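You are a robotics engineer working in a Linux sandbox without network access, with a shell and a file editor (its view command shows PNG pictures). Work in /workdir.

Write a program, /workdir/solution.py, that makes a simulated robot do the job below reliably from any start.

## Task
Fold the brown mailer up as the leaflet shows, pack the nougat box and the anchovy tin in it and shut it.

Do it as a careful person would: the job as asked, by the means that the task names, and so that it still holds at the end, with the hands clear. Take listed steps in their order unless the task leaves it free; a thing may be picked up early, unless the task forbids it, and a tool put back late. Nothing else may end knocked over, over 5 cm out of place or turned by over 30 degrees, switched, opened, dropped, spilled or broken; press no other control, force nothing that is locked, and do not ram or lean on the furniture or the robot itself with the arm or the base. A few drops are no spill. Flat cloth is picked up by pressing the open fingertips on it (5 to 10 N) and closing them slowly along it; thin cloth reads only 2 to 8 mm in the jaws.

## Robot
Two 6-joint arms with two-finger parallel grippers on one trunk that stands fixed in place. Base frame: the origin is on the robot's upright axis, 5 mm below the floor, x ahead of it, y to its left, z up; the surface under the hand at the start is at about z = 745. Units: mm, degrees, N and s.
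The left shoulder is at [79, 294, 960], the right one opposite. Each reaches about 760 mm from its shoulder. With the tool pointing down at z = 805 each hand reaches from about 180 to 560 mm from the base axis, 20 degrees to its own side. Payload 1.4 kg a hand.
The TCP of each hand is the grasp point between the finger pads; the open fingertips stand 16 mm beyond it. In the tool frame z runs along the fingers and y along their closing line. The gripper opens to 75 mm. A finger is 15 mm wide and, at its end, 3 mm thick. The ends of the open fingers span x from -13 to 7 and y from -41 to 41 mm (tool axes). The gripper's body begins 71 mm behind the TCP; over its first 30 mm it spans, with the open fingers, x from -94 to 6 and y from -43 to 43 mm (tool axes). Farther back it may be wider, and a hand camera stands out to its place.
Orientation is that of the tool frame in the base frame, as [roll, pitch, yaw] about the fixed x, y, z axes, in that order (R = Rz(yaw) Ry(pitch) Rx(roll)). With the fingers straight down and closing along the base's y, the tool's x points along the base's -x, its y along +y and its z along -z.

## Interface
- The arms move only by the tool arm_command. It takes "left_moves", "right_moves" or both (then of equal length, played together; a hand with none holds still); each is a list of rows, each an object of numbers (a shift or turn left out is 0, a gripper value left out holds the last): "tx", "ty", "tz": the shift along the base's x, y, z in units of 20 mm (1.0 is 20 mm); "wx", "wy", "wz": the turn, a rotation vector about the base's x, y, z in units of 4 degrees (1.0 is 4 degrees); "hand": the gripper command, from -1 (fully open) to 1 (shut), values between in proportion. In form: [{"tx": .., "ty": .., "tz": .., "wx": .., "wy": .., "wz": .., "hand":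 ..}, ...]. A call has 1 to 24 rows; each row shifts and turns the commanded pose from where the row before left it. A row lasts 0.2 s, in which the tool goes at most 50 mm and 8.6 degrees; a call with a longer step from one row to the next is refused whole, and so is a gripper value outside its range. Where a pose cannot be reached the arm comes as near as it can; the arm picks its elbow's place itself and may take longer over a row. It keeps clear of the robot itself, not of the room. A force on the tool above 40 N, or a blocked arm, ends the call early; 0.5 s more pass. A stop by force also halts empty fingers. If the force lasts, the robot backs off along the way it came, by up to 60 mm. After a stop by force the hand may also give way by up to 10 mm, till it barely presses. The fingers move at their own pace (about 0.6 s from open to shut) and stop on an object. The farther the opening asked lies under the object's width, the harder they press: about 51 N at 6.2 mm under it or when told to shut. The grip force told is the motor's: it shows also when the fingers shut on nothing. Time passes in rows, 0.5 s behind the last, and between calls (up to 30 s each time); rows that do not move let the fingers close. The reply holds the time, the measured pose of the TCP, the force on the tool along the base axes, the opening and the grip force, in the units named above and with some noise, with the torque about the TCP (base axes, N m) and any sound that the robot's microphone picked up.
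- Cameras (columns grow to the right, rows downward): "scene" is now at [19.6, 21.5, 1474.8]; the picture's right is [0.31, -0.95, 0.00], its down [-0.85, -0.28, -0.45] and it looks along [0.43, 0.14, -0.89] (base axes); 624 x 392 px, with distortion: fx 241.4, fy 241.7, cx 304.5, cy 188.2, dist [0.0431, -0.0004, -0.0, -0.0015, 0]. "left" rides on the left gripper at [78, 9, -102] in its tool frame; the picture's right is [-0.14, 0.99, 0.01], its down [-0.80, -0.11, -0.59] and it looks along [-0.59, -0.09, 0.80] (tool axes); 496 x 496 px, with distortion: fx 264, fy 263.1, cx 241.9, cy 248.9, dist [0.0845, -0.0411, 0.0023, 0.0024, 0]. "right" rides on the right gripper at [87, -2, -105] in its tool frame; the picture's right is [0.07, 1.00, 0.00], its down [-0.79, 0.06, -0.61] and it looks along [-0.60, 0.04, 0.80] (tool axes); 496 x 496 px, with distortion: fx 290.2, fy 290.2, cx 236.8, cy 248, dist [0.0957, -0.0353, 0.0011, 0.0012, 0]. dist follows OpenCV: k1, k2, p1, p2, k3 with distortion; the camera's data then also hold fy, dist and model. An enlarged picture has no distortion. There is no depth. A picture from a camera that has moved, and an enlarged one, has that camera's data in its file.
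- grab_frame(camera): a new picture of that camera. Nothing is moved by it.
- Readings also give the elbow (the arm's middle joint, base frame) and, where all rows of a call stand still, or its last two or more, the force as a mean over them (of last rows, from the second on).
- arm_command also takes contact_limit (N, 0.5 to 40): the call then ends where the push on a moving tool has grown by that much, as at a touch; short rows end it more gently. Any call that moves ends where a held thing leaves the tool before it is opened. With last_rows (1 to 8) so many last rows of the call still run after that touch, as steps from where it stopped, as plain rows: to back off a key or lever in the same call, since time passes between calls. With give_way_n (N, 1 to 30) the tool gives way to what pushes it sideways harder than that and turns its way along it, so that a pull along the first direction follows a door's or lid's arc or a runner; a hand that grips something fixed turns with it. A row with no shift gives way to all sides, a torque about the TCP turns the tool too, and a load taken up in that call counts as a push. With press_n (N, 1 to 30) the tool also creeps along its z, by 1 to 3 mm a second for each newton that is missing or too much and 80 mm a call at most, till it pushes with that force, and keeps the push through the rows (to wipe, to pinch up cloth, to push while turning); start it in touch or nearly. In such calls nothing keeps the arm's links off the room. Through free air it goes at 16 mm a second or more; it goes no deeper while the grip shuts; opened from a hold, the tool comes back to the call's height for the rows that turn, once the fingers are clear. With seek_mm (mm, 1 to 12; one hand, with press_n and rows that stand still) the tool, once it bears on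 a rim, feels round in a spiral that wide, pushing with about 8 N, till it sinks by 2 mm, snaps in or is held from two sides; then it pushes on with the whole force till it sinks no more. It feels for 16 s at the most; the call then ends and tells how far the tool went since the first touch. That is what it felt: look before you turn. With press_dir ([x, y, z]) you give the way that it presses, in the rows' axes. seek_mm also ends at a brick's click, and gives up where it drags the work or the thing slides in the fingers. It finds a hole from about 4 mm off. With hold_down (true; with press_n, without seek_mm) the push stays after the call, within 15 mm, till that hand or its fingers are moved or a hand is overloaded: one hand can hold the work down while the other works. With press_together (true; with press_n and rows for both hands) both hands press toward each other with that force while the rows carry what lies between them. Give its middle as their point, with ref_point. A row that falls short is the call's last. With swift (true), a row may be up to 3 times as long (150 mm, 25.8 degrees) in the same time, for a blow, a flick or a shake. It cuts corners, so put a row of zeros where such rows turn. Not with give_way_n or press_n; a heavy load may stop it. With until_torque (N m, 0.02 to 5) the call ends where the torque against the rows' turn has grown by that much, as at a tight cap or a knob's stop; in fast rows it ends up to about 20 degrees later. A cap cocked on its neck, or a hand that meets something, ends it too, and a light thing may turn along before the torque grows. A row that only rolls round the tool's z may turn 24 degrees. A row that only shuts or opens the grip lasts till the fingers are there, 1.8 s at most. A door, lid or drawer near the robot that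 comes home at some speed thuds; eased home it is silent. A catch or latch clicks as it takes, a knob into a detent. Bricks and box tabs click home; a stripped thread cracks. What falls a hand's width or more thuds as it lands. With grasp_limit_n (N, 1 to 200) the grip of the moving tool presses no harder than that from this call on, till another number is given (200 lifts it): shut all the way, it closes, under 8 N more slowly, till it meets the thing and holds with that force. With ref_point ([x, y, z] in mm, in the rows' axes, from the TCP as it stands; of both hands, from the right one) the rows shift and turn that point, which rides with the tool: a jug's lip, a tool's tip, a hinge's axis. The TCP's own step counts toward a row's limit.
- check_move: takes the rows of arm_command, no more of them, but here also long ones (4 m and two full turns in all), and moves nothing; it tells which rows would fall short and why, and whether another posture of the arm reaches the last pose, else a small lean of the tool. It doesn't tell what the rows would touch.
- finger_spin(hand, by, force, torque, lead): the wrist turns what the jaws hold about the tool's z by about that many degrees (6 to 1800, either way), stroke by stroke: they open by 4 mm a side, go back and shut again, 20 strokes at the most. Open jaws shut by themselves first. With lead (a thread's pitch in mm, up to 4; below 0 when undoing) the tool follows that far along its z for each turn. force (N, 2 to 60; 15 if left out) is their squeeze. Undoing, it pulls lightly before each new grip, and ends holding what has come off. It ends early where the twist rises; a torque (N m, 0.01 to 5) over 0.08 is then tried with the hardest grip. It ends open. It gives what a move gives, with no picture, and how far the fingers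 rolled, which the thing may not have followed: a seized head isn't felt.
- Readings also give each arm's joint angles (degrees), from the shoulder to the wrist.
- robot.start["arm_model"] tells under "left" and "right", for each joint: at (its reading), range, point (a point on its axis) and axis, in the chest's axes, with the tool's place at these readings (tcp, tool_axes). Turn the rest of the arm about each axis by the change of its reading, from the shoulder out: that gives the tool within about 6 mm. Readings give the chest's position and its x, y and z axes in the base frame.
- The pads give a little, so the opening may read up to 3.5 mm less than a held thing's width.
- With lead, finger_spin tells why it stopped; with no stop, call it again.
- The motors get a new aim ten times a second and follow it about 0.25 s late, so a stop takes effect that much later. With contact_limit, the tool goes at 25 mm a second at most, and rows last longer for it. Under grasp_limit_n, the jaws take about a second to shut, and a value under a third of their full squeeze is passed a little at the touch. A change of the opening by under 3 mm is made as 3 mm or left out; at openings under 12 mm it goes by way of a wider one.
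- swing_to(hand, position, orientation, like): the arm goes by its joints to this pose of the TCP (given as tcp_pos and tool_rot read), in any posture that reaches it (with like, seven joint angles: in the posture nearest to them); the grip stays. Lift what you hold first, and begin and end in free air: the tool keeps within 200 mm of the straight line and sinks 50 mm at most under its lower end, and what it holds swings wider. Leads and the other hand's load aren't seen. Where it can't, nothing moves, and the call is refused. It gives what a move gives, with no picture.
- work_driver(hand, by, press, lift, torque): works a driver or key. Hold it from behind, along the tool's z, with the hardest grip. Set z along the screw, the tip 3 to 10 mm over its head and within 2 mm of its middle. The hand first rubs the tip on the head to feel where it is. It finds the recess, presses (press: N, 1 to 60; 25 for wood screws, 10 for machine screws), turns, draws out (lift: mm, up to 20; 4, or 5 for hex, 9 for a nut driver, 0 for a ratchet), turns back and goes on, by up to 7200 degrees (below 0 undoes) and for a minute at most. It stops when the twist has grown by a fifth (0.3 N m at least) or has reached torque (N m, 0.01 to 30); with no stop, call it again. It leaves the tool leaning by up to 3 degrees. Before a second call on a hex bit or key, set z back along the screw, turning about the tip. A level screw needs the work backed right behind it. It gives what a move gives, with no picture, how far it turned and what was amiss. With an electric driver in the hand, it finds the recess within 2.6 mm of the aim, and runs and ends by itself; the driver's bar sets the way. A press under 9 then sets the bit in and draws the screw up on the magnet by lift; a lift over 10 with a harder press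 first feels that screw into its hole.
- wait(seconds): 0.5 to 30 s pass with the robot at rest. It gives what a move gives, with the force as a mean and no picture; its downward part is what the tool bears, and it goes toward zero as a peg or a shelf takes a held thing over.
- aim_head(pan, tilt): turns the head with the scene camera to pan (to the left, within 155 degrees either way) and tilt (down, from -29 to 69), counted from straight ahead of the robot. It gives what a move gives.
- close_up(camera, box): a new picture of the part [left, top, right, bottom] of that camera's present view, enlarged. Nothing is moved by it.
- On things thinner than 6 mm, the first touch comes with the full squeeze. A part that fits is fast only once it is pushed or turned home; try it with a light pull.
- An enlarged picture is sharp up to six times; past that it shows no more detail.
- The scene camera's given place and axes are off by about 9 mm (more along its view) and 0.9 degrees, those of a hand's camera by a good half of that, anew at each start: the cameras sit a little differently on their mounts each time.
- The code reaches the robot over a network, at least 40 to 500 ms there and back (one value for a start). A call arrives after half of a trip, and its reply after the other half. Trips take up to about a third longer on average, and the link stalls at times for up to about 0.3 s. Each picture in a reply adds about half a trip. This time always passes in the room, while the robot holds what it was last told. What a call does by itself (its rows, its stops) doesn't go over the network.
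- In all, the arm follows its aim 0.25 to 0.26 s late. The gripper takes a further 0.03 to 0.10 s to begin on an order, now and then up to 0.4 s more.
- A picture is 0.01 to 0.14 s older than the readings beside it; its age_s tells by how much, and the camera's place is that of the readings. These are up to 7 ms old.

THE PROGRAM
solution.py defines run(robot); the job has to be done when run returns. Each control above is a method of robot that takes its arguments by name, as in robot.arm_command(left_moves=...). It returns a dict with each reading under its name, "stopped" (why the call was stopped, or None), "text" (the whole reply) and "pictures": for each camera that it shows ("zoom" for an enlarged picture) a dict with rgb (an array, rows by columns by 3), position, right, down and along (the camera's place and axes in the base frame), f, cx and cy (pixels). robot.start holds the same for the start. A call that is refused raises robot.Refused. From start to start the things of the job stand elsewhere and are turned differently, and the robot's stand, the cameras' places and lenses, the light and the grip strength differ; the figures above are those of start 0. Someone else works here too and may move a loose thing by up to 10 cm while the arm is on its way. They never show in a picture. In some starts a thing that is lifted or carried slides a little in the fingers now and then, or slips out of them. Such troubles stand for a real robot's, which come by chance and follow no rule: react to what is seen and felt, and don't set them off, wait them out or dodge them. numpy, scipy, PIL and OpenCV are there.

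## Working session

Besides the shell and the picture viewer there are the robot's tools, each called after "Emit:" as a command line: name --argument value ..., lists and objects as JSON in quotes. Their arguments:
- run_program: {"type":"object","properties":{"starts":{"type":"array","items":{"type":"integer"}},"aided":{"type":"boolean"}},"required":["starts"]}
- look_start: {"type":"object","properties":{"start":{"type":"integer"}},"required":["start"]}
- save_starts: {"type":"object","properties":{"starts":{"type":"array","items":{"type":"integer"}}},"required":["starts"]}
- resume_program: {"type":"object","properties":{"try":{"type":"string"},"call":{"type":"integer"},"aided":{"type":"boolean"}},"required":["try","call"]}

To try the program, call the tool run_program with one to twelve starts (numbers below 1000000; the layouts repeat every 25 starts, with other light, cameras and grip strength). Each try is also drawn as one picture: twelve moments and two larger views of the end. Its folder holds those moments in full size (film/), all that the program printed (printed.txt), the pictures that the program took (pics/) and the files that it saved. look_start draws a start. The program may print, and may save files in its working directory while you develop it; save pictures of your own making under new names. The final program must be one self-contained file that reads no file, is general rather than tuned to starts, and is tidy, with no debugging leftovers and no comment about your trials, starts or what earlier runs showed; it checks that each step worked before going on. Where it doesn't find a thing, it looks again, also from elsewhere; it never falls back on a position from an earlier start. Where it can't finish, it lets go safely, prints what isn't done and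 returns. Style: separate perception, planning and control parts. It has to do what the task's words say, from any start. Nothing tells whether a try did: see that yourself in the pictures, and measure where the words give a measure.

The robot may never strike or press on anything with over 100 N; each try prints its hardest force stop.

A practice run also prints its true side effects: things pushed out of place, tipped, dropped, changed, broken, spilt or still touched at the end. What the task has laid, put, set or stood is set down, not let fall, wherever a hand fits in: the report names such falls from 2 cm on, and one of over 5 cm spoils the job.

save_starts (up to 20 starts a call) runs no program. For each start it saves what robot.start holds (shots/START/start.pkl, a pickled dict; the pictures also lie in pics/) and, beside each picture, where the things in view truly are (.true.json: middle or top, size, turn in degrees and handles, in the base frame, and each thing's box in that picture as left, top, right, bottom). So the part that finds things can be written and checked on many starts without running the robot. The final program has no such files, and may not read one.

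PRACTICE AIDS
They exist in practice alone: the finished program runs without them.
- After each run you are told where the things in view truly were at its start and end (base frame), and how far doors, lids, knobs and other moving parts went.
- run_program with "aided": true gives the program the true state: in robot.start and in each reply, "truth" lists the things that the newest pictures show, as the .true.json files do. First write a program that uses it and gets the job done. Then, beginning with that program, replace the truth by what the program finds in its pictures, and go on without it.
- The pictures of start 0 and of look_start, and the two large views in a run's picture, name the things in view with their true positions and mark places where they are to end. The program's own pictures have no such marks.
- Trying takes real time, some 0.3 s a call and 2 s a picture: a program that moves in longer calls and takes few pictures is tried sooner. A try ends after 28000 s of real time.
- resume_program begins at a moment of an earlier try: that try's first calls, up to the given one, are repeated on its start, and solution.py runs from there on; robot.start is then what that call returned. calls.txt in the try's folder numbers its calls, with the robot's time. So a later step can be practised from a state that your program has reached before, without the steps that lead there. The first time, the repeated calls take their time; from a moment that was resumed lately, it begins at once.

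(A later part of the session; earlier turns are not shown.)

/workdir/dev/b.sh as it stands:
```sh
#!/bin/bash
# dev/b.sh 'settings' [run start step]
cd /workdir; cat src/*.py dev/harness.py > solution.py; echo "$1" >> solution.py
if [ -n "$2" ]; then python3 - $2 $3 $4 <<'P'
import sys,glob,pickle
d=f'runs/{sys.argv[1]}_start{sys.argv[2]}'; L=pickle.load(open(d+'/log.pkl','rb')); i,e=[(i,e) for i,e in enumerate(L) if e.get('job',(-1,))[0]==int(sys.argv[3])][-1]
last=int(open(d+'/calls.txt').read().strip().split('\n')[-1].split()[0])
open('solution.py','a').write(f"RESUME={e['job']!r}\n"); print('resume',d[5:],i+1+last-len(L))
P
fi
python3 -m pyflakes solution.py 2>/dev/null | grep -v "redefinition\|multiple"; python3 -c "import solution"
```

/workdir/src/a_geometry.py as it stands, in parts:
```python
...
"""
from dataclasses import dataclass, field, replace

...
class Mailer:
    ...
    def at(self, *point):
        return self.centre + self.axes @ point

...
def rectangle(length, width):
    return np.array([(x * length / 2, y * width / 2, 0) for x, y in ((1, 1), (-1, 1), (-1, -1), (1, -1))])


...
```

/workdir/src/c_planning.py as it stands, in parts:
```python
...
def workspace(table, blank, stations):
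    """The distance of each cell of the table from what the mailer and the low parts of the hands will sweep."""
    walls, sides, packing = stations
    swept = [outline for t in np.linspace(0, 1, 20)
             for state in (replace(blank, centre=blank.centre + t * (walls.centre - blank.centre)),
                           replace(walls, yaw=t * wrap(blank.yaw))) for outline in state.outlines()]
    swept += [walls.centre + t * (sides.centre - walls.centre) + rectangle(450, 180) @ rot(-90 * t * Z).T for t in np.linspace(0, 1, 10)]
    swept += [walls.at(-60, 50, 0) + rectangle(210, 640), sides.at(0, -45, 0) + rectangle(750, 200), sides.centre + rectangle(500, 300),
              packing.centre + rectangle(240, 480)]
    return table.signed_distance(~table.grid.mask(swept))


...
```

```bash
cd /workdir && cat src/e_hands.py
```

```text
# ======================================================================================
# Control: what the hands do to the mailer and the goods
# ======================================================================================

CREASE_SET = 0.58  # a crease that is held bent for some seconds keeps this share of the bend


class Hands:
    """The single operations. Each starts from the mailer as last seen and leaves it as it is expected to be."""

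    def __init__(self, body):
        self.body = body
        self.left, self.right = self.body.arms["left"], self.body.arms["right"]
        self.mailer = None

    # --- Basic moves

    def travel(self, arm, way, height=150):
        """Waypoints through free air to a pose, passing over the work at this height or more."""
        level = self.mailer.centre[2] + height
        return [replace(arm.aloft(arm.goal, level), speed=35), replace(arm.aloft(way, level), speed=40, by_joints=True),
                replace(way, speed=30)]

    def rest(self, *arms):
        away = [arm for arm in arms or (self.left, self.right) if np.linalg.norm(arm.goal.p - READY[arm.hand]) > 1]
        if away:
            self.body.move({arm: self.travel(arm, Way(READY[arm.hand], DOWN), 200) for arm in away})
        for arm in away:
            if arm.astray:
                self.body.swing(arm, READY[arm.hand])

    def stand_aside(self):
        """Takes both hands out of the head's view of the table."""
        self.body.move({arm: [Way(vec(290, 420 * SIDE[hand], 1110), tilted(hand, 0, 60, 25), speed=45, by_joints=True)]
                        for hand, arm in self.body.arms.items()})

    def withdraw(self):
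        """Lets go of whatever the hands hold or press, and draws them back."""
        for arm in sorted((self.left, self.right), key=lambda arm: np.linalg.norm(arm.load)):
            for _ in range(3):
                with suppress(Trouble):
                    here = arm.aloft(arm.here, 0)
                    arm.move(replace(here, rows=3, **SLACK), Way(width=min(75, arm.opening + 14 * (arm.opening > 1.5)), rows=4),
                             arm.aloft(here.back(70, speed=10), 0))
                    self.rest(arm)
                    break

    def expect(self, angles):
        self.mailer = self.mailer.folded(angles)

    def press(self, arm, way, force=20):
        arm.move(*self.travel(arm, way.above(15)), replace(way, speed=6), Way(force=-force * Z, rows=4))

    def lift_off(self, arm):
        arm.move(Way(rows=4, **SLACK), arm.goal.above(15, speed=8))

    def take(self, arm, grip, opening=55, approach=45):
        """Closes the jaws on a panel's faces."""
        way = grip.way(self.mailer, width=opening, **SLACK)
        arm.move(way.back(approach), replace(way, speed=12), Way(width=0, rows=5), Way(rows=3), grasp_limit_n=35)
        if not 0.8 < arm.opening < 9:
            raise Trouble(f"the jaws missed the {grip.panel}")

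    def carry(self, arm, grip, state, **load):
        state = self.mailer.folded(state) if isinstance(state, dict) else state
        arm.move(*grip.path(self.mailer, state, start=arm.loaded, **load))
        self.mailer = state

    def let_go(self, arm, opening=40, retreat=45):
        arm.move(Way(rows=3, **SLACK), Way(width=opening, rows=3), Way(), arm.goal.back(retreat, speed=15))

    def pry_up(self, arm, name, goal, along=0.0):
        """Raises a flat flap off the table by rocking the spanning jaws about the finger at its crease."""
        span = Span.across(self.mailer, name, along)
        down = span.way(-3, 75, width=75)
        angle = self.mailer.angles[name]
        arm.move(*self.travel(arm, down.above(12 + span.depth * sin(angle))), Way(), replace(down, speed=4),
                 span.way(-3, 75, 22, 3, rows=3), Way())
        while angle < goal:
            arm.move(span.way(-3, span.depth * cos(angle) + 4, 24, 3 if angle < 5 else 0, width=0), Way(rows=8), grasp_limit_n=12)
            opening = arm.opening
            stroke = min(13 + 1.2 * angle, 55)
            arm.move(*span.swing(-3, stroke, opening, 24, stroke / 16))
            self.body.wait(4)
            self.note(f"stroke {opening} {self.body.readings[arm.hand+'_grip_force']}", arm, 1)
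            slipped = arm.opening < opening - 15
            arm.move(span.way(stroke, 72, 16, width=72, rows=3), Way())
            if slipped:
                break
            angle += 0.9 * (CREASE_SET * (angle + stroke + 3) - angle)
            arm.move(*span.swing(stroke, -3, 72, 16))
        arm.move(Way(rows=3, **SLACK), arm.goal.back(8, speed=4), arm.goal.back(65, speed=20))
        self.expect({name: angle})

    def push_round(self, arm, push, goal, tool=None, dwell=6, most=22):
        """Pushes a panel round to an angle, as hard as it takes, and holds it there for the crease to set."""
        effort, ahead = np.zeros(3), push.angle_of(arm.goal.p)
        for _ in range(50):
            angle = push.angle_of(arm.here.p)
            lag = push.lag(arm.here.p, ahead)
            effort = np.clip(effort + np.clip(0.17 * (lag - np.clip(lag, -1, 1) * (0, 1.5, 1.5)), -1.5, 1.5), -3, (most, 3, 3))
            ahead = min(ahead + 12, angle + 20, goal)
            arm.move(Way(push.at(ahead), tool and tool(ahead), push.frame(ahead) @ effort, rows=2))
            angle > 125 and self.trace(f"{angle:.0f}/{effort[0]:.0f}")
            dwell -= angle > goal - 5 or effort[0] == most
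            if dwell < 0:
                break
        self.note("pushed", arm, 1)
        rest = CREASE_SET * angle
        arm.move(*[Way(push.at(a), tool and tool(a), max(0, a - rest) / (angle - rest) * push.frame(a) @ effort)
                   for a in np.linspace(angle, rest - 8, 10)])

    def drag(self, goal):
        """Slides and turns the flat blank under two fingertips."""
        blank = self.mailer
        turn, plans = wrap(goal.yaw - blank.yaw), {}
        for hand, arm in self.body.arms.items():
            spot = blank.at(0, 15, 0) + 98 * heading(90 * SIDE[hand] - turn / 2) - blank.centre
            path = np.array([blank.centre + t * (goal.centre - blank.centre) + rot(t * turn * Z) @ spot + CARD / 2 * Z
                             for t in np.linspace(0, 1, 4 + int(abs(turn) / 5 + np.linalg.norm(goal.centre - blank.centre) / 12))])
            tools = [tilted(hand, lean, pitch) for lean, pitch in ((18, 20), (28, 24), (38, 28), (48, 30))]
            R = next((R for R in tools if all(arm.model.joints(p, R, 6) is not None for p in path)), tools[-1])
            plans[arm] = [Way(p, R, 4 * unit(onward) - 7 * Z, width=0, rows=2) for p, onward in zip(path, np.gradient(path, axis=0))]
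        self.body.move({arm: self.travel(arm, ways[0].above(15, **SLACK), 80) for arm, ways in plans.items()})
        self.body.move({arm: [replace(ways[0], speed=5, **SLACK), Way(force=-7 * Z, rows=3)] for arm, ways in plans.items()})
        self.body.follow({arm: ways + ways[-1:] * 2 for arm, ways in plans.items()}, most=vec(4, 4, 0))
        self.note("drag", self.left), self.note("drag", self.right)
        self.body.move({arm: [replace(arm.here, rows=3, **SLACK), arm.aloft(arm.here, blank.centre[2] + 30)] for arm in plans})
        self.mailer = replace(goal, angles=blank.angles)

    # --- The folds

    def push_front_wall(self):
        arm, axes = self.right, self.mailer.axes
        push = Push.on(self.mailer, "front wall", (-30, -102))

        def tool(angle):
            return axes @ rot(np.interp(angle, (60, 150), (58, 28)) * X) @ rot(-22 * Y) @ DOWN

        self.hold_base(self.left, (-30, 38), 35)
        outside = Way(self.mailer.at(-30, -135, 0), tool(0), width=0)
        arm.move(*self.travel(arm, outside.above(25), 120), replace(outside, speed=5),
                 Way(self.mailer.at(-30, -104, 0), force=-1.5 * Z, speed=5), Way(push.at(15), speed=4, **SLACK))
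        self.push_round(arm, push, 162, tool, most=14)
        arm.move(arm.goal.back(60))
        self.lift_off(self.left)
        self.expect({"front wall": 90, "left front ear": -38, "right front ear": -38})

    def hold_base(self, arm, point, lean, pitch=20):
        self.press(arm, Way(self.mailer.at(*point, CARD / 2), rot(-SIDE[arm.hand] * lean * X) @ rot(-pitch * Y) @ DOWN, width=0), 24)

    def lift_lid(self):
        arm = self.left
        self.expect({"tuck": self.mailer.angles["tuck"] + 10})
        grip = Grip("tuck", (0, 247), -60, -1)
        arm.move(*self.travel(arm, grip.way(self.mailer).back(45), 70))
        self.take(arm, grip, 45)
        for wall, lid, tuck, pull, pause in ((8, 2, 33, 6, 0), (45, 15, 5, 7, 3), (80, 15, -15, 7, 5), (48, 8, -8, 0, 0)):
            along = self.mailer.axes @ vec(0, cos(wall + lid + 15), sin(wall + lid + 15))
            self.carry(arm, grip, {"back wall": wall, "lid": lid, "tuck": tuck}, force=pull * along)
            if pause:
                self.body.wait(pause)
        self.let_go(arm, retreat=75)

    def push_back_wall(self):
        arm, axes = self.left, self.mailer.axes
        push = Push.on(self.mailer, "back wall", (-10, 102))
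        start = Way(push.at(max(45, self.mailer.angles["back wall"] - 10)) + 15 * axes[:, 1], axes @ rot(-58 * X) @ rot(-22 * Y) @ DOWN, width=0)
        behind = replace(start, p=self.mailer.at(-10, 260, 60))
        over = behind.above(110, R=rot(25 * axes[:, 0]) @ start.R)
        arm.move(*self.travel(arm, over, 230), behind, replace(start, speed=15))
        self.push_round(arm, push, 162, dwell=7, most=17)
        arm.move(behind, over)
        self.expect({"back wall": 87, "lid": -44, "tuck": 0, "left back ear": -35, "right back ear": -35})

    def raise_back_wall(self):
        self.hold_base(self.right, (-20, -10), 12)
        if self.mailer.angles["back wall"] < 35:
            self.lift_lid()
            self.note("lifted", self.left, 2)
        self.push_back_wall()
        self.lift_off(self.right)

    def shift(self, goal, lean=0):
        """Slides the mailer over the table by its front wall."""
        arm = self.left
        self.expect({"front wall": self.mailer.angles["front wall"] + lean})
        grip = Grip("front wall", (-25, -85), 80, 1)
        arm.move(*self.travel(arm, grip.way(self.mailer, width=50).back(60), 210))
        self.take(arm, grip)
        self.carry(arm, grip, replace(goal, angles=self.mailer.angles))
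        self.let_go(arm)

    def fold_ear(self, side, end):
        arm, name = self.body.arms[side], f"{side} {end} ear"
        push = Push.on(self.mailer, name, (-126 * SIDE[side], 60 if end == "back" else -60))

        def tool(angle):
            return rot(25 * unit(np.cross(push.onward(max(angle, 90)), Z))) @ rot(75 * SIDE[side] * Z) @ DOWN

        first = self.mailer.angles[name] - 30
        arm.move(*self.travel(arm, Way(push.at(first), tool(first), width=0).back(70), 120), Way(push.at(first), speed=12))
        self.push_round(arm, push, 146, tool, dwell=5, most=6)
        arm.move(arm.goal.back(75, speed=15))
        self.expect({name: 86})

    def fold_ears(self, side, ends):
        holder = self.body.arms[OTHER[side]]
        self.hold_base(holder, (0, 5), 20, 28)
        for end in ends:
            self.fold_ear(side, end)
        self.lift_off(holder)

    def clamp_side(self, arm, y, z, force):
        """Closes the jaws astride the hand's own side of the box."""
        way = Way(self.mailer.at(-90.5 * SIDE[arm.hand], y, z), self.mailer.axes @ rot(90 * Z) @ rot(-30 * Y) @ DOWN)
        arm.move(*self.travel(arm, way.above(75 - z, width=45)), Way(), replace(way, speed=12), Way(width=22, rows=2),
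                 Way(width=0, rows=6), Way(rows=4), grasp_limit_n=force)
        return way

    def set_wall(self, arm, end, goal=88):
        """Turns a long wall by its ear."""
        way = self.clamp_side(arm, 28 if end == "back" else -15, 16, 20)
        panel = PANELS[f"{end} wall"]
        hinge, axis = self.mailer.at(*panel.crease), self.mailer.axes @ panel.axis
        turns = [rot(axis * angle) for angle in np.linspace(0, goal - self.mailer.angles[f"{end} wall"], 10)]
        arm.move(*[Way(hinge + turn @ (way.p - hinge), turn @ way.R) for turn in turns], Way(rows=8))
        self.note("turned", arm, 1)
        self.let_go(arm, 30, 70)
        self.expect({f"{end} wall": goal})

    def roll_side(self, side):
        arm, mailer = self.body.arms[side], self.mailer
        holder = self.body.arms[OTHER[side]]
        out = mailer.axes @ PANELS[f"{side} outer wall"].outward
        axis = np.cross(out, Z)

        def outer_finger(u, z, lean, width=0, inward=0, down=0, torque=0, **details):
            turn = rot(-lean * axis)
            return Way(mailer.centre + u * out + z * Z - turn @ out * width / 2, turn @ rot((mailer.yaw + 90) * Z) @ rot(-22 * Y) @ DOWN,
                       -inward * out - down * Z, torque * axis, width, **{"speed": 5, "turn": 4, **details})

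        def polar(radius, angle, force=0):
            return outer_finger(93.2 + radius * cos(angle), radius * sin(angle), 58, 0, force * sin(angle), -force * cos(angle), speed=8)

        flat = self.mailer.angles[f"{side} outer wall"] < 30
        held = self.clamp_side(holder, 8, 12, 35)
        self.note("clamped", holder, 1)
        if flat:
            self.body.move({holder: [held.above(34, speed=5)], arm: self.travel(arm, polar(155, 4), 120)})
            arm.move(polar(105, 6))
        holder.move(replace(held, speed=5), Way(force=-8 * Z, rows=3))
        if flat:
            arm.move(polar(102, 15, 0.5), polar(93, 40, 1), polar(82, 65, 1.5), polar(74, 84, 1.5), Way(rows=15), polar(74, 50))
        else:
            arm.move(*self.travel(arm, polar(110, 20), 120))
        arm.move(polar(48, 35), polar(48, 65, 0.5), polar(48, 82, 1.5))
        self.note("outer", arm, 2)
        arm.follow([outer_finger(104, 47, 58, width, 1) for width in (15, 24, 32, 39, 46)], grasp_limit_n=40)
        arm.follow([outer_finger(103, 48, lean, 46, 0, 2 * cos(lean), 0.04) for lean in (48, 38, 28, 18, 8, 0)])
        self.note("over", arm, 1)
        arm.follow([outer_finger(98, z, 0, 46, 0.5, 3, 0.04) for z in (42, 35, 28, 21, 18)])
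        self.note("down", arm, 1)
        arm.follow([outer_finger(96, 17, 0, width, 1) for width in (38, 30, 22, 15)])
        self.note("shut", arm, 1)
        arm.move(Way(width=0), Way(rows=12))
        self.note("squeezed", arm, 1)
        self.let_go(arm, 30, 70)
        self.note("free", arm, 1)
        self.let_go(holder, 30, 80)
        self.expect(on_side(side, ROLLED))

    def seat_tabs(self, side):
        """Wipes a rolled side down between the pads. Gives the number of clicks that the tabs made."""
        arm, before = self.body.arms[side], self.body.clicks
        way = self.clamp_side(arm, 8, 34, 9)
        for depth, force in ((6, 6), (12, 12), (20, 16)):
            if self.body.clicks < before + 2:
                arm.move(way.above(-depth, force=-force * Z, speed=2), Way(rows=3))
                self.note("seat", arm, 1)
        arm.move(replace(arm.here, rows=3, **SLACK))
        self.let_go(arm, 30, 70)
        return self.body.clicks - before

    def fold_wing(self, side, goal=149):
        arm, name = self.body.arms[side], f"{side} lid wing"
        lid = self.mailer.angles["lid"]

        def finger(wing, give, force=0.0):
            """The wing's edge rides on the finger's flank until it is upright; then the tip wipes it down."""
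            turn, shift = self.mailer.folded({name: wing, "lid": lid + give}).placement(name)
            lean = np.interp(wing, (30, 90), (50, 6))
            R = self.mailer.axes @ rot(90 * Z) @ rot(-40 * Y) @ rot(-lean * SIDE[side] * X) @ DOWN
            if wing <= 90:
                p = turn @ vec(-SIDE[side] * 132, 160, 0) + shift + R @ vec(0, 9 * SIDE[side], np.interp(wing, (50, 90), (24, 18)))
            else:
                p = turn @ vec(-SIDE[side] * 118, 158, -4) + shift
            return Way(p, R, force * turn[:, 2], width=0, speed=8)

        holder, under = self.body.arms[OTHER[side]], finger(-12, 0)
        self.clamp_side(holder, -5, 20, 35)
        holder.move(Way(force=-15 * Z, rows=3))
        arm.move(*self.travel(arm, replace(under, p=under.p - 40 * SIDE[side] * self.mailer.axes[:, 0]), 200), under)
        arm.move(finger(25, 11, 0.5), finger(45, 14, 1), finger(65, 13, 1.5))
        self.note("w65", arm, 1)
        arm.move(finger(90, 6, 2), finger(110, 0, 2.5), finger(130, -8, 2.5), finger(goal, -19, 2.5), Way(rows=20))
        self.note("wend", arm, 1)
        arm.move(finger(140, -18, 1.5), finger(115, -6, 0.5), finger(92, 0), finger(70, 0), finger(70, 0).back(60))
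        self.let_go(holder, 30, 70)
        self.expect({name: 93})

    def fold_tuck(self, goal=120):
        arm = self.left
        grip = Grip("tuck", (0, 247), -60, -1)
        self.hold_base(self.right, (0, -15), 12)
        arm.move(*self.travel(arm, grip.way(self.mailer, width=45).back(45), 200))
        self.take(arm, grip, 45)
        wall = self.mailer.angles["back wall"]
        self.carry(arm, grip, {"lid": 108 - goal - wall, "tuck": goal})
        self.body.wait(5)
        self.note("tucked", arm, 2)
        self.carry(arm, grip, {"lid": 30 - wall, "tuck": CREASE_SET * goal})
        self.let_go(arm, 30, 60)
        self.lift_off(self.right)

    def shut(self):
        left, right, mailer = self.left, self.right, self.mailer
        wall, tuck = mailer.angles["back wall"], mailer.angles["tuck"]

        def on_lid(rise, force=0.0, radius=65):
            turn, shift = mailer.folded({"lid": rise - wall}).placement("lid")
            R = mailer.axes @ rot(-np.interp(rise, (60, 130), (58, 32)) * X) @ rot(-22 * Y) @ DOWN
            return Way(turn @ vec(0, 115 + radius, -4) + shift, R, force * turn[:, 2], width=0, speed=5)

        def on_tuck(rise, bend, force=0.0):
            turn, shift = mailer.folded({"lid": rise - wall, "tuck": bend}).placement("tuck")
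            return Way(turn @ vec(0, 252, -4) + shift, mailer.axes @ rot(58 * X) @ rot(-22 * Y) @ DOWN, force * turn[:, 2], width=0, speed=5)

        first = on_lid(wall + mailer.angles["lid"] - 15, radius=85)
        stop = Way(mailer.at(0, -60, 45), mailer.axes @ rot(58 * X) @ rot(-22 * Y) @ DOWN, width=0, speed=5)
        self.body.move({left: [*self.travel(left, replace(first, p=first.p + 45 * mailer.axes[:, 1]), 200), first],
                        right: [*self.travel(right, stop.back(25)), stop]})
        for rise in (45, 65, 85, 105, 120, 138):
            left.move(on_lid(rise, 1, np.interp(rise, (45, 138), (85, 65))), Way(rows=3))
            self.note(f"lid{rise}", left, 1)
        right.move(stop.back(70, speed=15), replace(on_tuck(138, tuck - 25).back(30), speed=15))
        for bend in (tuck, 85, 100, 112):
            right.move(on_tuck(138, bend, (bend - tuck) / 20), Way())
            self.note(f"tuck{bend:.0f}", right, 1)
        for rise in (145, 152, 159):
            self.body.move({left: [on_lid(rise, 2), Way()], right: [on_tuck(rise, 112, 2), Way()]})
            self.note(f"both{rise}", right, 1)
        right.move(on_tuck(159, 80), on_tuck(159, 80).back(40))
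        self.note("in", left, 3)
        for rise, force in ((170, 2), (180, 3), (180, 6), (180, 10)):
            left.move(on_lid(rise, force), Way(rows=8))
            self.note(f"home{rise}", left, 1)
        left.move(Way(rows=4, **SLACK), on_lid(165), on_lid(165).back(60))
        self.expect({"lid": 91, "tuck": 89})

    # --- The goods

    def pick(self, arm, way):
        arm.move(way.above(25, width=75), Way(rows=2), replace(way, speed=8), Way(width=0), Way(rows=8), grasp_limit_n=10)
        self.note("picked", arm, 1)
        if not 36 < arm.opening < 55:
            raise Trouble("the jaws missed the packet")

    def put(self, arm, way):
        width = arm.opening
        arm.move(way.above(14, speed=9))
        arm.follow([way.above(z, **SLACK) for z in (14, 13, 12, 11, 7, 3, 0, -2, -3, -3)])
        self.note("placed", arm, 1)
        arm.move(Way(rows=3, **SLACK), Way(width=min(75, width + 12), rows=3), Way(), replace(arm.aloft(way, way.p[2] + 70), speed=12))
```

```bash
cd /workdir && cat src/f_job.py dev/harness.py dev/lib.py dev/v.py
```

```text
# ======================================================================================
# The job
# ======================================================================================

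class Job:
    """Takes the steps in the leaflet's order, and looks after each operation whether it has worked."""

    def __init__(self, robot):
        self.body = Body(robot)
        self.eyes, self.hands = Eyes(self.body), Hands(self.body)
        self.mailer = self.table = self.stations = None
        self.packets, self.locked = {}, set()

    def steps(self):
        return [("find the mailer and calibrate the arms on it", self.get_bearings),
                ("make room for the work", self.make_room),
                ("lay the blank straight", self.lay_straight),
                ("raise the front wall", self.raise_front_wall),
                ("raise the back wall", self.raise_back_wall),
                ("fold in the ears", self.fold_ears),
                ("roll in the right side", lambda: self.roll_in("right")),
                ("roll in the left side", lambda: self.roll_in("left")),
                ("seat the tabs", self.seat_tabs),
                ("fold the lid's wings", self.fold_wings),
                ("fold the tuck flap", self.fold_tuck),
                ("pack the nougat box", lambda: self.pack("nougat box", 0)),
                ("pack the anchovy tin", lambda: self.pack("anchovy tin", WARES["nougat box"].size[2])),
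                ("shut the lid", self.shut)]

    def achieve(self, done, operation, tries=3):
        """Repeats an operation till its result is seen."""
        reason = "it did not take"
        for _ in range(tries):
            if done():
                return
            try:
                operation()
                self.hands.rest()
            except Trouble as trouble:
                reason = str(trouble)
                self.hands.trace(f"TROUBLE {trouble}\n")
                self.hands.withdraw()
            self.look()
        if not done():
            raise Trouble(reason)

    # --- Looking

    def look(self):
        before, expected = self.mailer, self.hands.mailer
        moved = [name for name in CREASES if abs(expected.angles[name] - before.angles[name]) > 8 and name not in self.locked]
        for margin in (25, 110):
            picture = CardPicture(self.eyes.zoom(np.vstack(before.outlines() + expected.outlines()), margin), expected, self.table)
            seen, support = track(picture, (expected, before), moved, self.locked)
            self.seen(seen, support, picture)
            if support > 0.7:
                self.mailer = self.hands.mailer = seen
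                return
        raise Trouble("the mailer cannot be made out")

    def angle(self, *creases):
        return sum(self.mailer.angles[name] for name in creases)

    def stands_at(self, station, distance, turn):
        return np.linalg.norm(self.mailer.centre - station.centre) < distance and abs(wrap(self.mailer.yaw - station.yaw)) < turn

    def search(self, find, what):
        """Looks for something straight ahead, and failing that with the head turned."""
        found = find(self.eyes.whole())
        for pan, tilt in ((30, 55), (-25, 55), (5, 50)):
            if found is None:
                self.eyes.aim(pan, tilt)
                found = find(self.eyes.whole())
                self.eyes.aim()
                self.eyes.whole()
        if found is None:
            raise Trouble(f"the {what} is not to be seen")
        return found

    def find_packet(self, name):
        def find(view):
            rough = find_packet(view, name, self.table.grid.centre, (700, 1400), 2.5, self.table)
            return rough and find_packet(self.eyes.zoom(rough.rim, 50), name, rough.foot, (260, 260), 1.5)

        self.hands.stand_aside()
        self.packets[name] = self.search(find, name)

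    def find_blank(self):
        def find(view):
            rough = find_blank(view, 742)
            return rough and self.eyes.level_on(rough)

        self.hands.stand_aside()
        self.mailer = self.hands.mailer = self.search(find, "mailer")

    # --- Getting ready

    def calibrate_arm(self, arm):
        sightings = []
        for way in viewpoints(arm.hand, self.mailer):
            arm.move(replace(arm.aloft(way, self.mailer.centre[2] + 70), speed=40, by_joints=True))
            sightings.append(self.eyes.sighting(arm))
            if len(sightings) == 3:
                arm.model, _ = calibrate(arm.model, sightings, self.mailer)
        self.hands.rest(arm)
        self.hands.stand_aside()
        for _ in range(2):
            arm.model, misfits = calibrate(arm.model, sightings, self.mailer)
        self.hands.trace(f"cal {arm.hand} {misfits} {arm.model.offsets} {arm.model.shift}\n")
        return np.sum(misfits < 3) >= 8

    def get_bearings(self):
        self.eyes.aim()
        waiting = list(self.body.arms.values())
        for arm in waiting * 2:
            with suppress(Trouble):
                if arm in waiting:
                    self.body.swing(arm, vec(215, 400 * SIDE[arm.hand], 960))
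                    waiting.remove(arm)
        self.find_blank()
        for arm in self.body.arms.values():
            for _ in range(3):
                blank = self.mailer
                calibrated = self.calibrate_arm(arm)
                self.look()
                if calibrated and self.stands_at(blank, 3, 1):
                    break
            else:
                raise Trouble(f"the {arm.hand} hand's pictures do not agree")
        shift = np.mean([arm.model.shift for arm in self.body.arms.values()], axis=0)
        for arm in self.body.arms.values():
            arm.model.shift -= shift
        self.eyes.mount[:3] -= shift @ self.eyes.frame.R
        self.mailer.centre -= shift

    def make_room(self):
        halves = [vec(490, y, self.mailer.centre[2]) + rectangle(620, 620) for y in (-300, 340)]
        self.table = Table([self.eyes.zoom(half) for half in halves], self.mailer)
        for name in WARES:
            self.find_packet(name)
        self.table.clear_of(self.packets.values())
        self.stations = choose_stations(self.table, self.mailer)
        self.hands.trace(f"stations {[s.centre for s in self.stations]}\n")
        room = workspace(self.table, self.mailer, self.stations)
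        for name in WARES:
            self.achieve(lambda: self.table.lookup(room, self.packets[name].rim).min() > 5, lambda: self.park(name, room))

    def park(self, name, room):
        packet, others = self.packets[name], [other for other in self.packets.values() if other.name != name]
        for place in parking_places(self.table, room, packet, others):
            if self.choose_grasp(packet, place)[0] > min(5, self.choose_grasp(packet, packet)[0] - 3):
                return self.carry(name, place)
        raise Trouble(f"there is no place for the {name}")

    def lay_straight(self):
        station = self.stations[0]

        def drag():
            far = not self.stands_at(station, 45, 360)
            self.hands.drag(replace(station, yaw=self.mailer.yaw + (0 if far else np.clip(wrap(station.yaw - self.mailer.yaw), -55, 55))))

        self.achieve(lambda: self.stands_at(station, 15, 6), drag, 10)

    # --- The goods

    def choose_grasp(self, start, end):
        return choose_grasp([arm.model for arm in self.body.arms.values()], self.table, start, end)

    def hover_over(self, name, place):
        """Brings a hand over a packet, which its camera then places exactly. Gives the grasp for it."""
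        for _ in range(4):
            packet = self.packets[name]
            worth, grasp = self.choose_grasp(packet, place)
            if worth == -np.inf:
                raise Trouble(f"the {name} is out of reach")
            arm = self.body.arms[grasp.hand]
            self.hands.rest(self.body.arms[OTHER[grasp.hand]])
            arm.move(*self.hands.travel(arm, grasp.way(packet, 0, width=75).above(45), 200))
            seen = find_packet(self.eyes.from_hand(arm), name, packet.foot, (260, 260), 1.5)
            self.saw(packet, seen, grasp, worth)
            if seen and np.linalg.norm(seen.foot - packet.foot) < 15 and abs(wrap(seen.yaw - packet.yaw, 180)) < 8:
                self.packets[name] = seen
                return grasp
            self.hands.rest()
            self.find_packet(name)
        raise Trouble(f"the {name} does not stay where it is seen")

    def carry(self, name, place, height=45):
        grasp = self.hover_over(name, place)
        arm, end = self.body.arms[grasp.hand], grasp.way(place, 1)
        self.hands.pick(arm, grasp.way(self.packets[name], 0))
        arm.move(*[replace(way, speed=18) for way in self.hands.travel(arm, end, height)[:2]], Way(rows=2))
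        self.hands.note("carried", arm, 1)
        self.hands.put(arm, end)
        seen = find_packet(self.eyes.from_hand(arm), name, place.foot, (260, 260), 1.5)
        self.saw(place, seen)
        if seen is None:
            raise Trouble(f"the {name} is not where it was put")
        self.packets[name] = seen

    def pack(self, name, height):
        def place():
            return Packet(name, self.mailer.at(0, 0, CARD / 2 + height), self.mailer.yaw)

        def packed():
            offset = abs((self.packets[name].foot - place().foot) @ self.mailer.axes)
            return np.all(offset < (73 - WARES[name].size[0] / 2, 12, 1))

        self.achieve(packed, lambda: self.carry(name, place(), 205), 4)

    # --- The mailer

    def move_to(self, station, lean=0):
        self.achieve(lambda: self.stands_at(station, 15, 6), lambda: self.hands.shift(station, lean))

    def raise_front_wall(self):
        hands = self.hands
        self.achieve(lambda: self.angle("front wall") > 8, lambda: hands.pry_up(hands.left, "front wall", 15, 35), 4)
        self.achieve(lambda: self.angle("front wall") > 78, hands.push_front_wall)

    def raise_back_wall(self):
        hands = self.hands

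        def operation():
            if self.angle("back wall", "lid", "tuck") < 15 and self.angle("back wall") < 35:
                hands.pry_up(hands.left, "tuck", 26)
            else:
                hands.raise_back_wall()

        self.achieve(lambda: self.angle("back wall") > 76, operation, 6)

    def fold_ears(self):
        def open_ears(side):
            return [end for end in ("front", "back") if self.angle(f"{side} {end} ear") < 72]

        self.move_to(self.stations[1], 4)
        for side in SIDE:
            self.achieve(lambda: not open_ears(side), lambda: self.hands.fold_ears(side, open_ears(side)))

    def roll_in(self, side):
        def operation():
            for end in ("back", "front"):
                self.achieve(lambda: 84.5 < self.angle(f"{end} wall") < 90.5, lambda: self.hands.set_wall(self.body.arms[side], end))
            self.hands.roll_side(side)

        self.achieve(lambda: self.angle(f"{side} outer wall") > 80 and self.angle(f"{side} wall top", f"{side} inner wall") > 150, operation)

    def seat_tabs(self):
        for side in SIDE:
            clicks = []
            self.achieve(lambda: sum(clicks) > 0, lambda: clicks.append(self.hands.seat_tabs(side)))
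            self.hands.expect(on_side(side, ROLLED))
            self.locked |= set(on_side(side, ROLLED))

    def fold_wings(self):
        for side in SIDE:
            self.achieve(lambda: self.angle(f"{side} lid wing") > 83, lambda: self.hands.fold_wing(side))

    def fold_tuck(self):
        self.move_to(self.stations[2])
        self.achieve(lambda: self.angle("tuck") > 55, self.hands.fold_tuck)

    def shut(self):
        self.achieve(lambda: self.angle("back wall", "lid") > 175, self.hands.shut, 1)


def run(robot):
    job = Job(robot)
    steps = job.steps()
    for index, (_, step) in enumerate(steps):
        try:
            step()
        except Trouble as trouble:
            print(f"Stopped: {trouble}. Not done: {'; '.join(name for name, _ in steps[index:])}.")
            return
    print("The mailer is folded, packed and shut.")


import pickle, sys, time, traceback, zlib
np.set_printoptions(precision=1, suppress=True, linewidth=220)
PICS=True; UPTO=99; RESUME=None
class Tap:
    """logs all calls"""
    def __init__(s,robot): s.r=robot; s.start=robot.start; s.Refused=robot.Refused; s.log=[]; s.truth={}; s.last=robot.start; s.tag=None; s.dry=hasattr(type(robot),'put'); s.step=0; s.shown={}
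    def __getattr__(s,n):
        def f(**k):
            r=getattr(s.r,n)(**k); e={a:b for a,b in r.items() if a!='pictures'}; e['call']=n; e['kw']=k; e['step']=s.step
            if 'left_tcp_pos' in r: s.last=r
            if n in('grab_frame','close_up'):
                s.truth={t['name'].replace('brown mailer ','').replace(' flap',''):t for t in r.get('truth',[]) or []}
                p=dict(r['pictures']['zoom' if n=='close_up' else k['camera']]); p['cam']=k['camera']; p['tag']=f"{len(s.log)+1}{k['camera'][0]}_{s.tag or ''}"; e['pic']=p; e['state']={a:b for a,b in s.last.items() if a not in('pictures','text','truth')}
            if n=='arm_command':
                odd=[l for l in r['text'].split('\n') if l and not l.startswith(('time_s','left_','right_','chest','head','left joints','right joints','stops so far'))]
                if odd: print('NOTE',len(s.log)+1,str(odd)[:230],[f.name for f in traceback.extract_stack() if f.name not in('f','call','move','follow','<lambda>')][-2:])
            s.log.append(e); return r
        return f
def short(k): return ''.join(w[0] for w in k.split())
def tidy(s): print(' '.join(s.replace('[ ','[').replace('[ ','[').split()))
def note(self,tag,arm=None,pics=0):
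    t=self.body.robot; s=f'. {tag} #{len(t.log)+1} t{t.last["time_s"]:.0f}'
    h,g=arm.here,arm.goal; s+=f' {arm.hand[0]} e{(h.p-g.p).round().astype(int)} F{arm.load[:3].round().astype(int)} w{arm.opening}'
    if pics and PICS:
        T={}
        for c in [arm.hand] if pics==1 else SIDE: t.tag=tag; t.grab_frame(camera=c); T.update(t.truth)
        t.tag=None; m=T.get('brown mailer')
        if m: s+=' | %d %d %d'%(*m['centre'][:2],m['yaw'])+(f" tilt{m['tilt']}" if m['tilt'] else '')
        new={k:v['now'] for k,v in sorted(T.items()) if 'now' in v and abs(v['now']-t.shown.get(k,0))>=1.5}; t.shown.update(new)
        s+=' '+' '.join(f"{short(k)}={v:.0f}" for k,v in new.items())
    tidy(s)
Hands.note=note
Hands.trace=lambda s,x: print(x,end='' if x.endswith('\n') else ' ') if x.endswith('\n') else None
def seen(j,M,q,pic):
    t=j.body.robot; T=t.truth; t.log[-1]['fit']=dict(vars(M)); t.log[-1]['mount']=j.eyes.mount.copy(); t.log[-1]['guesses']=(dict(vars(j.hands.mailer)),dict(vars(j.mailer)),set(j.locked)); t.log[-1]['pic']['tag']+='look'
    s=f'LOOK #{len(t.log)} t{t.last["time_s"]:.0f} q{q:.2f} {M.centre[0]:.0f} {M.centre[1]:.0f} {M.yaw:.0f}'; m=T.get('brown mailer')
    if m: s+=' (%+.0f %+.0f %+.0f %+.0f)'%(*(M.centre-m['centre']),wrap(M.yaw-m['yaw']))+(f" tilt{m['tilt']}" if m['tilt'] else '')
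    for n in CREASES:
        off=n in T and abs(M.angles[n]-T[n]['now'])
        if abs(M.angles[n]-j.mailer.angles[n])>(1 if n in('front wall','back wall') else 4) or off>8 and n not in j.locked: s+=f' {short(n)}={M.angles[n]:.0f}'+(f"({T[n]['now']:.0f})" if off>1.5 else '')
    tidy(s)
def saw(j,a,b,grasp=None,worth=0):
    t=j.body.robot; m=t.truth.get(a.name); t.log[-1]['pic']['tag']+='saw'
    tidy(f"SAW #{len(t.log)} {a.name[:3]} {a.foot} {a.yaw:.0f} -> {b and ((b.foot-a.foot)[:2].round(1).tolist(),round(wrap(b.yaw-a.yaw,180)))} c{find_packet.contrast:.2f} true {m and (m['centre'],m['yaw'],m['tilt'])} "+(f"{grasp.hand} p{grasp.pitch} {np.round(grasp.yaws)} w{worth:.0f}" if grasp else ''))
Job.seen=seen; Job.saw=saw
def plain(o):
    if type(o).__name__ in('ArmModel','Mailer','Packet','Table','Grid','View'): return ('@',type(o).__name__,plain(vars(o)))
    if isinstance(o,dict): return {k:plain(v) for k,v in o.items()}
    if isinstance(o,(list,tuple)): return [plain(v) for v in o]
    return o.copy() if isinstance(o,(np.ndarray,set)) else o
def revive(o):
    if isinstance(o,tuple): c=globals()[o[1]]; x=c.__new__(c); x.__dict__.update(revive(o[2])); return x
    if isinstance(o,dict): return {k:revive(v) for k,v in o.items()}
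    return [revive(v) for v in o] if isinstance(o,list) else o
def parts(j): return dict(job=j,eyes=j.eyes,hands=j.hands,**j.body.arms)
def snapshot(j):
    if j.eyes.frame: j.eyes.frame.rgb=np.zeros(j.eyes.frame.rgb.shape,'u1')
    return zlib.compress(pickle.dumps({n:plain({k:v for k,v in vars(o).items() if k not in('body','eyes','hands','left','right')}) for n,o in parts(j).items()}))
def go(j):
    t=j.body.robot; first=0
    if RESUME:
        first,blob=RESUME
        for n,d in pickle.loads(zlib.decompress(blob)).items(): vars(parts(j)[n]).update(revive(d))
    for i,(name,step) in list(enumerate(j.steps()))[first:UPTO]:
        if t.log: t.wait(seconds=.5); t.log[-1]['job']=(i,snapshot(j))
        t.step=i; print(f'== {i} {name} #{len(t.log)} t{t.last["time_s"]:.0f} cpu{time.process_time():.0f}',flush=True); step()
    t.wait(seconds=.5); t.log[-1]['job']=(i+1,snapshot(j)); print('DONE')
def run(robot):
    so=sys.stdout; sys.stdout=open('out.txt','w'); t=Tap(robot)
    try: go(Job(t))
    except Exception: print("EXC",repr(sys.exc_info()[1]),[f"{f.name}:{f.lineno}" for f in traceback.extract_tb(sys.exc_info()[2])[2:]])
    finally:
        sys.stdout.close(); sys.stdout=so
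        for e in t.log:
            if 'pic' in e: e['pic']['rgb']=cv2.imencode('.jpg',np.asarray(e['pic']['rgb']),[cv2.IMWRITE_JPEG_QUALITY,96 if 'fit' in e or e['step']<2 or 'saw' in e['pic']['tag'] else 75,cv2.IMWRITE_JPEG_SAMPLING_FACTOR,cv2.IMWRITE_JPEG_SAMPLING_FACTOR_444])[1]
        pickle.dump(t.log,open('log.pkl','wb'))
import sys,glob,pickle,time,os
sys.path.insert(0,'/workdir/dev'); from mont import mont
for _f in sorted(glob.glob('/workdir/src/*.py')): exec(compile(open(_f).read(),_f,'exec'))
np.set_printoptions(precision=1, suppress=True, linewidth=220)
def load(d):
    L=pickle.load(open(d+'/log.pkl','rb'))
    for e in L:
        if 'pic' in e and e['pic']['rgb'].ndim<3: e['pic']['rgb']=cv2.imdecode(e['pic']['rgb'],1)
    return L
def logs(r): return {int(d.split('start')[-1]):load(d) for d in sorted(glob.glob(f'/workdir/runs/{r}*'))}
def log(r,s): return load(f'/workdir/runs/{int(r):03d}_start{s}')
def revive(o):
    if isinstance(o,tuple): c=globals()[o[1]]; x=c.__new__(c); x.__dict__.update(revive(o[2])); return x
    if isinstance(o,dict): return {k:revive(v) for k,v in o.items()}
    return [revive(v) for v in o] if isinstance(o,list) else o
def state(L,k=-1):
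    import zlib
    return revive(pickle.loads(zlib.decompress([e for e in L if 'job' in e][k]['job'][1])))
def pics(L): return {e['pic']['tag']:e for e in L if 'pic' in e}
def truth(L):
    T={}
    for e in L:
        for t in e.get('truth') or []: T[t['name'].replace('brown mailer ','').replace(' flap','')]=t
    return T
def true_mailer(T,old=None,z=None):
    m=T['brown mailer']; M=Mailer(vec(*m['centre'][:2],z or (m['centre'][2]+sum(m['foot_top_z']))/3),m['yaw'],dict(old.angles) if old else dict.fromkeys(CREASES,0.))
    for n in CREASES:
        if n in T: M.angles[n]=T[n]['now']
    return M
def draw(pic,M,k=1):
    im=cv2.resize(np.uint8(pic.view.rgb.clip(0,255)),None,fx=k,fy=k,interpolation=cv2.INTER_CUBIC); e=pic.edges(M); s=pic.support(e)
    for u,f,o,w in zip(e.pixel,e.fluted,e.outer,s): cv2.circle(im,tuple(np.int32(((u+.5)*k-.5)*16).tolist()),16,(255,0,0) if w<.5 else (0,255,255) if f else (0,255,0) if o else (255,255,255),-1,shift=4)
    return im
def short(k): return ''.join(w[0] for w in k.split())
# python3 dev/v.py run starts regex cols scale
exec(open('/workdir/dev/lib.py').read()); import re
ims=[];lab=[]
for s in sys.argv[2].split(','):
    for e in log(sys.argv[1],s):
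        if 'pic' in e and re.search(sys.argv[3],f"{e['step']}:"+e['pic']['tag']):
            im=e['pic']['rgb']
            if 'fit' in e and len(sys.argv)>6: M=Mailer(**e['fit']); im=draw(CardPicture(View.of(e['pic']).remounted(e['mount']),M),M)
            ims.append(im if e['pic']['cam']=='scene' else im[::-1,::-1][108:]); lab.append(s+' '+e['pic']['tag'])
mont(ims,int(sys.argv[4]),labels=lab,scale=float(sys.argv[5]))
```

```bash
cd /workdir && python3 - <<'E'
import re
p='src/c_planning.py'; s=open(p).read()
s=s.replace("sides.at(0, -45, 0) + rectangle(750, 200), sides.centre + rectangle(500, 300)","sides.at(0, -45, 0) + rectangle(200, 750), sides.centre + rectangle(300, 500)")
open(p,'w').write(s)
p='src/a_geometry.py'; s=open(p).read()
s=s.replace("from dataclasses import","from contextlib import suppress\nfrom dataclasses import")
open(p,'w').write(s)
E
cat dev/t4.py; cat dev/mont.py; python3 dev/t4.py; which git; dev/b.sh 'UPTO=3'
```

```text
exec(open('dev/lib.py').read())
ims=[]; models=[ArmModel(h) for h in SIDE]
print([ArmModel(h).joints(vec(290, 420 * SIDE[h], 1110), tilted(h, 0, 60, 25)) for h in SIDE])
for s,L in logs('056').items():
    T=truth(L); P=pics(L); v=View.of(P['scene']['pic']); G=true_mailer(T); t0=time.time()
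    z=View.of(P['blank']['pic']); mt=z.mount_of(locate_camera(z,G)[0]); tb=Table([View.of(P[k]['pic']).remounted(mt) for k in('tr','tl')],G)
    K={n:Packet(n,vec(*T[n]['centre'][:2],tb.height),T[n]['yaw']) for n in WARES}; tb.clear_of(K.values()); S=choose_stations(tb,G); room=workspace(tb,G,S); o=f"{s} {[x.centre[:2].astype(int).tolist() for x in S]}"
    im=tb.grid.picture(v.remounted(mt)); im[tb.distance<0]=im[tb.distance<0]*.6+(90,0,0); im[abs(room)<6]=(0,255,0)
    for n in WARES:
        p=K[n]; w0=choose_grasp(models,tb,p,p)[0]; o+=f' | {w0:.0f}'
        if tb.lookup(room,p.rim).min()<5:
            for k,place in enumerate(parking_places(tb,room,p,[x for x in K.values() if x.name!=n])):
                if choose_grasp(models,tb,p,place)[0]>min(5,w0-3): K[n]=place; im[tb.grid.mask([place.rim])]=(255,255,0); o+=f' #{k} {place.foot[:2]} room {tb.lookup(room,place.rim).min():.0f}'; break
            else: o+=' NONE'
        w,g=choose_grasp(models,tb,K[n],Packet(n,S[2].centre+18*Z,0)); o+=f' pack {w:.0f} {g.hand} {g.pitch}'
    print(o,'%.1f'%(time.time()-t0)); ims.append(np.uint8(im).transpose(1,0,2)[::-1,::-1].copy())
mont(ims,4,scale=1.3)
import sys,pickle,glob,numpy as np,cv2
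from PIL import Image
def lastrun(k=-1): return sorted(glob.glob('/workdir/runs/*'),key=lambda s:int(s.split('/')[-1].split('_')[0]))[k]
def mont(ims,cols=3,out='/workdir/dev/m.png',labels=None,scale=1):
    h=max(i.shape[0] for i in ims); w=max(i.shape[1] for i in ims); rows=-(-len(ims)//cols)
    M=np.zeros((rows*h,cols*w,3),np.uint8)
    for k,i in enumerate(ims):
        y,x=k//cols*h,k%cols*w; M[y:y+i.shape[0],x:x+i.shape[1]]=i[...,:3]
        if labels: cv2.putText(M,str(labels[k]),(x+4,y+int(16/scale)),0,0.55/scale,(255,255,0),max(1,int(round(1/scale))),cv2.LINE_AA)
    if scale!=1: M=cv2.resize(M,None,fx=scale,fy=scale,interpolation=cv2.INTER_AREA if scale<1 else cv2.INTER_CUBIC)
    Image.fromarray(M).save(out)
if __name__=='__main__':
    import re
    L=pickle.load(open(lastrun()+'/log.pkl','rb'))
    pat=sys.argv[1]; cols=int(sys.argv[2]) if len(sys.argv)>2 else 3; sc=float(sys.argv[3]) if len(sys.argv)>3 else 1
    P=[e['pic'] for e in L if 'pic' in e and e['pic']['tag'] and re.search(pat,e['pic']['tag'])]
    mont([p['rgb'] for p in P],cols,labels=[p['tag'] for p in P],scale=sc)
[array([ 56.4, -30.8, 110.6,  56.4, -46.2, -12. ]), array([-56.4, -30.8, 110.6,  56.4,  46.2,  12. ])]
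26 [[415, 80], [415, 40], [410, 10]] | 12 #0 [500. 545.] room 35 pack 12 left 15 | 13 #0 [ 590. -295.] room 35 pack 13 right 15 1.0
27 [[415, 150], [435, 50], [430, 10]] | 13 #0 [575. 515.] room 44 pack 12 left 22 | 13 #0 [ 575. -295.] room 36 pack 13 right 15 1.0
28 [[405, 80], [410, 0], [405, 10]] | 13 #0 [620. 350.] room 35 pack 12 left 22 | 13 pack 13 right 15 0.9
29 [[365, 150], [410, 50], [405, 10]] | 13 #0 [530. 515.] room 40 pack 13 left 15 | 13 #0 [ 380. -415.] room 36 pack 12 right 15 1.0
30 [[455, 80], [435, 0], [425, 10]] | 12 #706 [650. 350.] room 26 pack 11 left 29 | 13 #0 [ 380. -445.] room 47 pack 13 right 15 5.8
31 [[345, 150], [410, 40], [405, 10]] | 13 #0 [455. 545.] room 36 pack 13 left 15 | 13 #0 [575. 425.] room 43 pack 12 left 22 1.0
32 [[405, 80], [410, 0], [405, 10]] | 12 #7 [650. 335.] room 36 pack 11 left 29 | 12 pack 12 right 15 1.0
35 [[375, 110], [410, 50], [405, 10]] | 13 #0 [500. 545.] room 42 pack 12 left 8 | 13 #0 [ 470. -385.] room 37 pack 13 right 15 1.0
37 [[405, 80], [410, 0], [405, 10]] | 13 #0 [530. 440.] room 38 pack 12 left 15 | 13 #0 [ 305. -460.] room 40 pack 13 right 15 1.0
38 [[425, 80], [410, 30], [405, 10]] | 12 #0 [ 245. -460.] room 48 pack 12 right 15 | 13 #0 [575. 380.] room 36 pack 13 left 15 1.0
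40 [[405, 80], [410, 0], [405, 10]] | 13 #0 [560. 395.] room 39 pack 13 left 15 | 13 #0 [ 410. -460.] room 40 pack 12 right 8 1.0
43 [[465, 80], [455, 40], [450, 10]] | 13 pack 13 left 15 | 13 #0 [ 470. -400.] room 42 pack 13 right 15 1.0which: no git in (/usr/local/sbin:/usr/local/bin:/usr/sbin:/usr/bin:/sbin:/bin)
```

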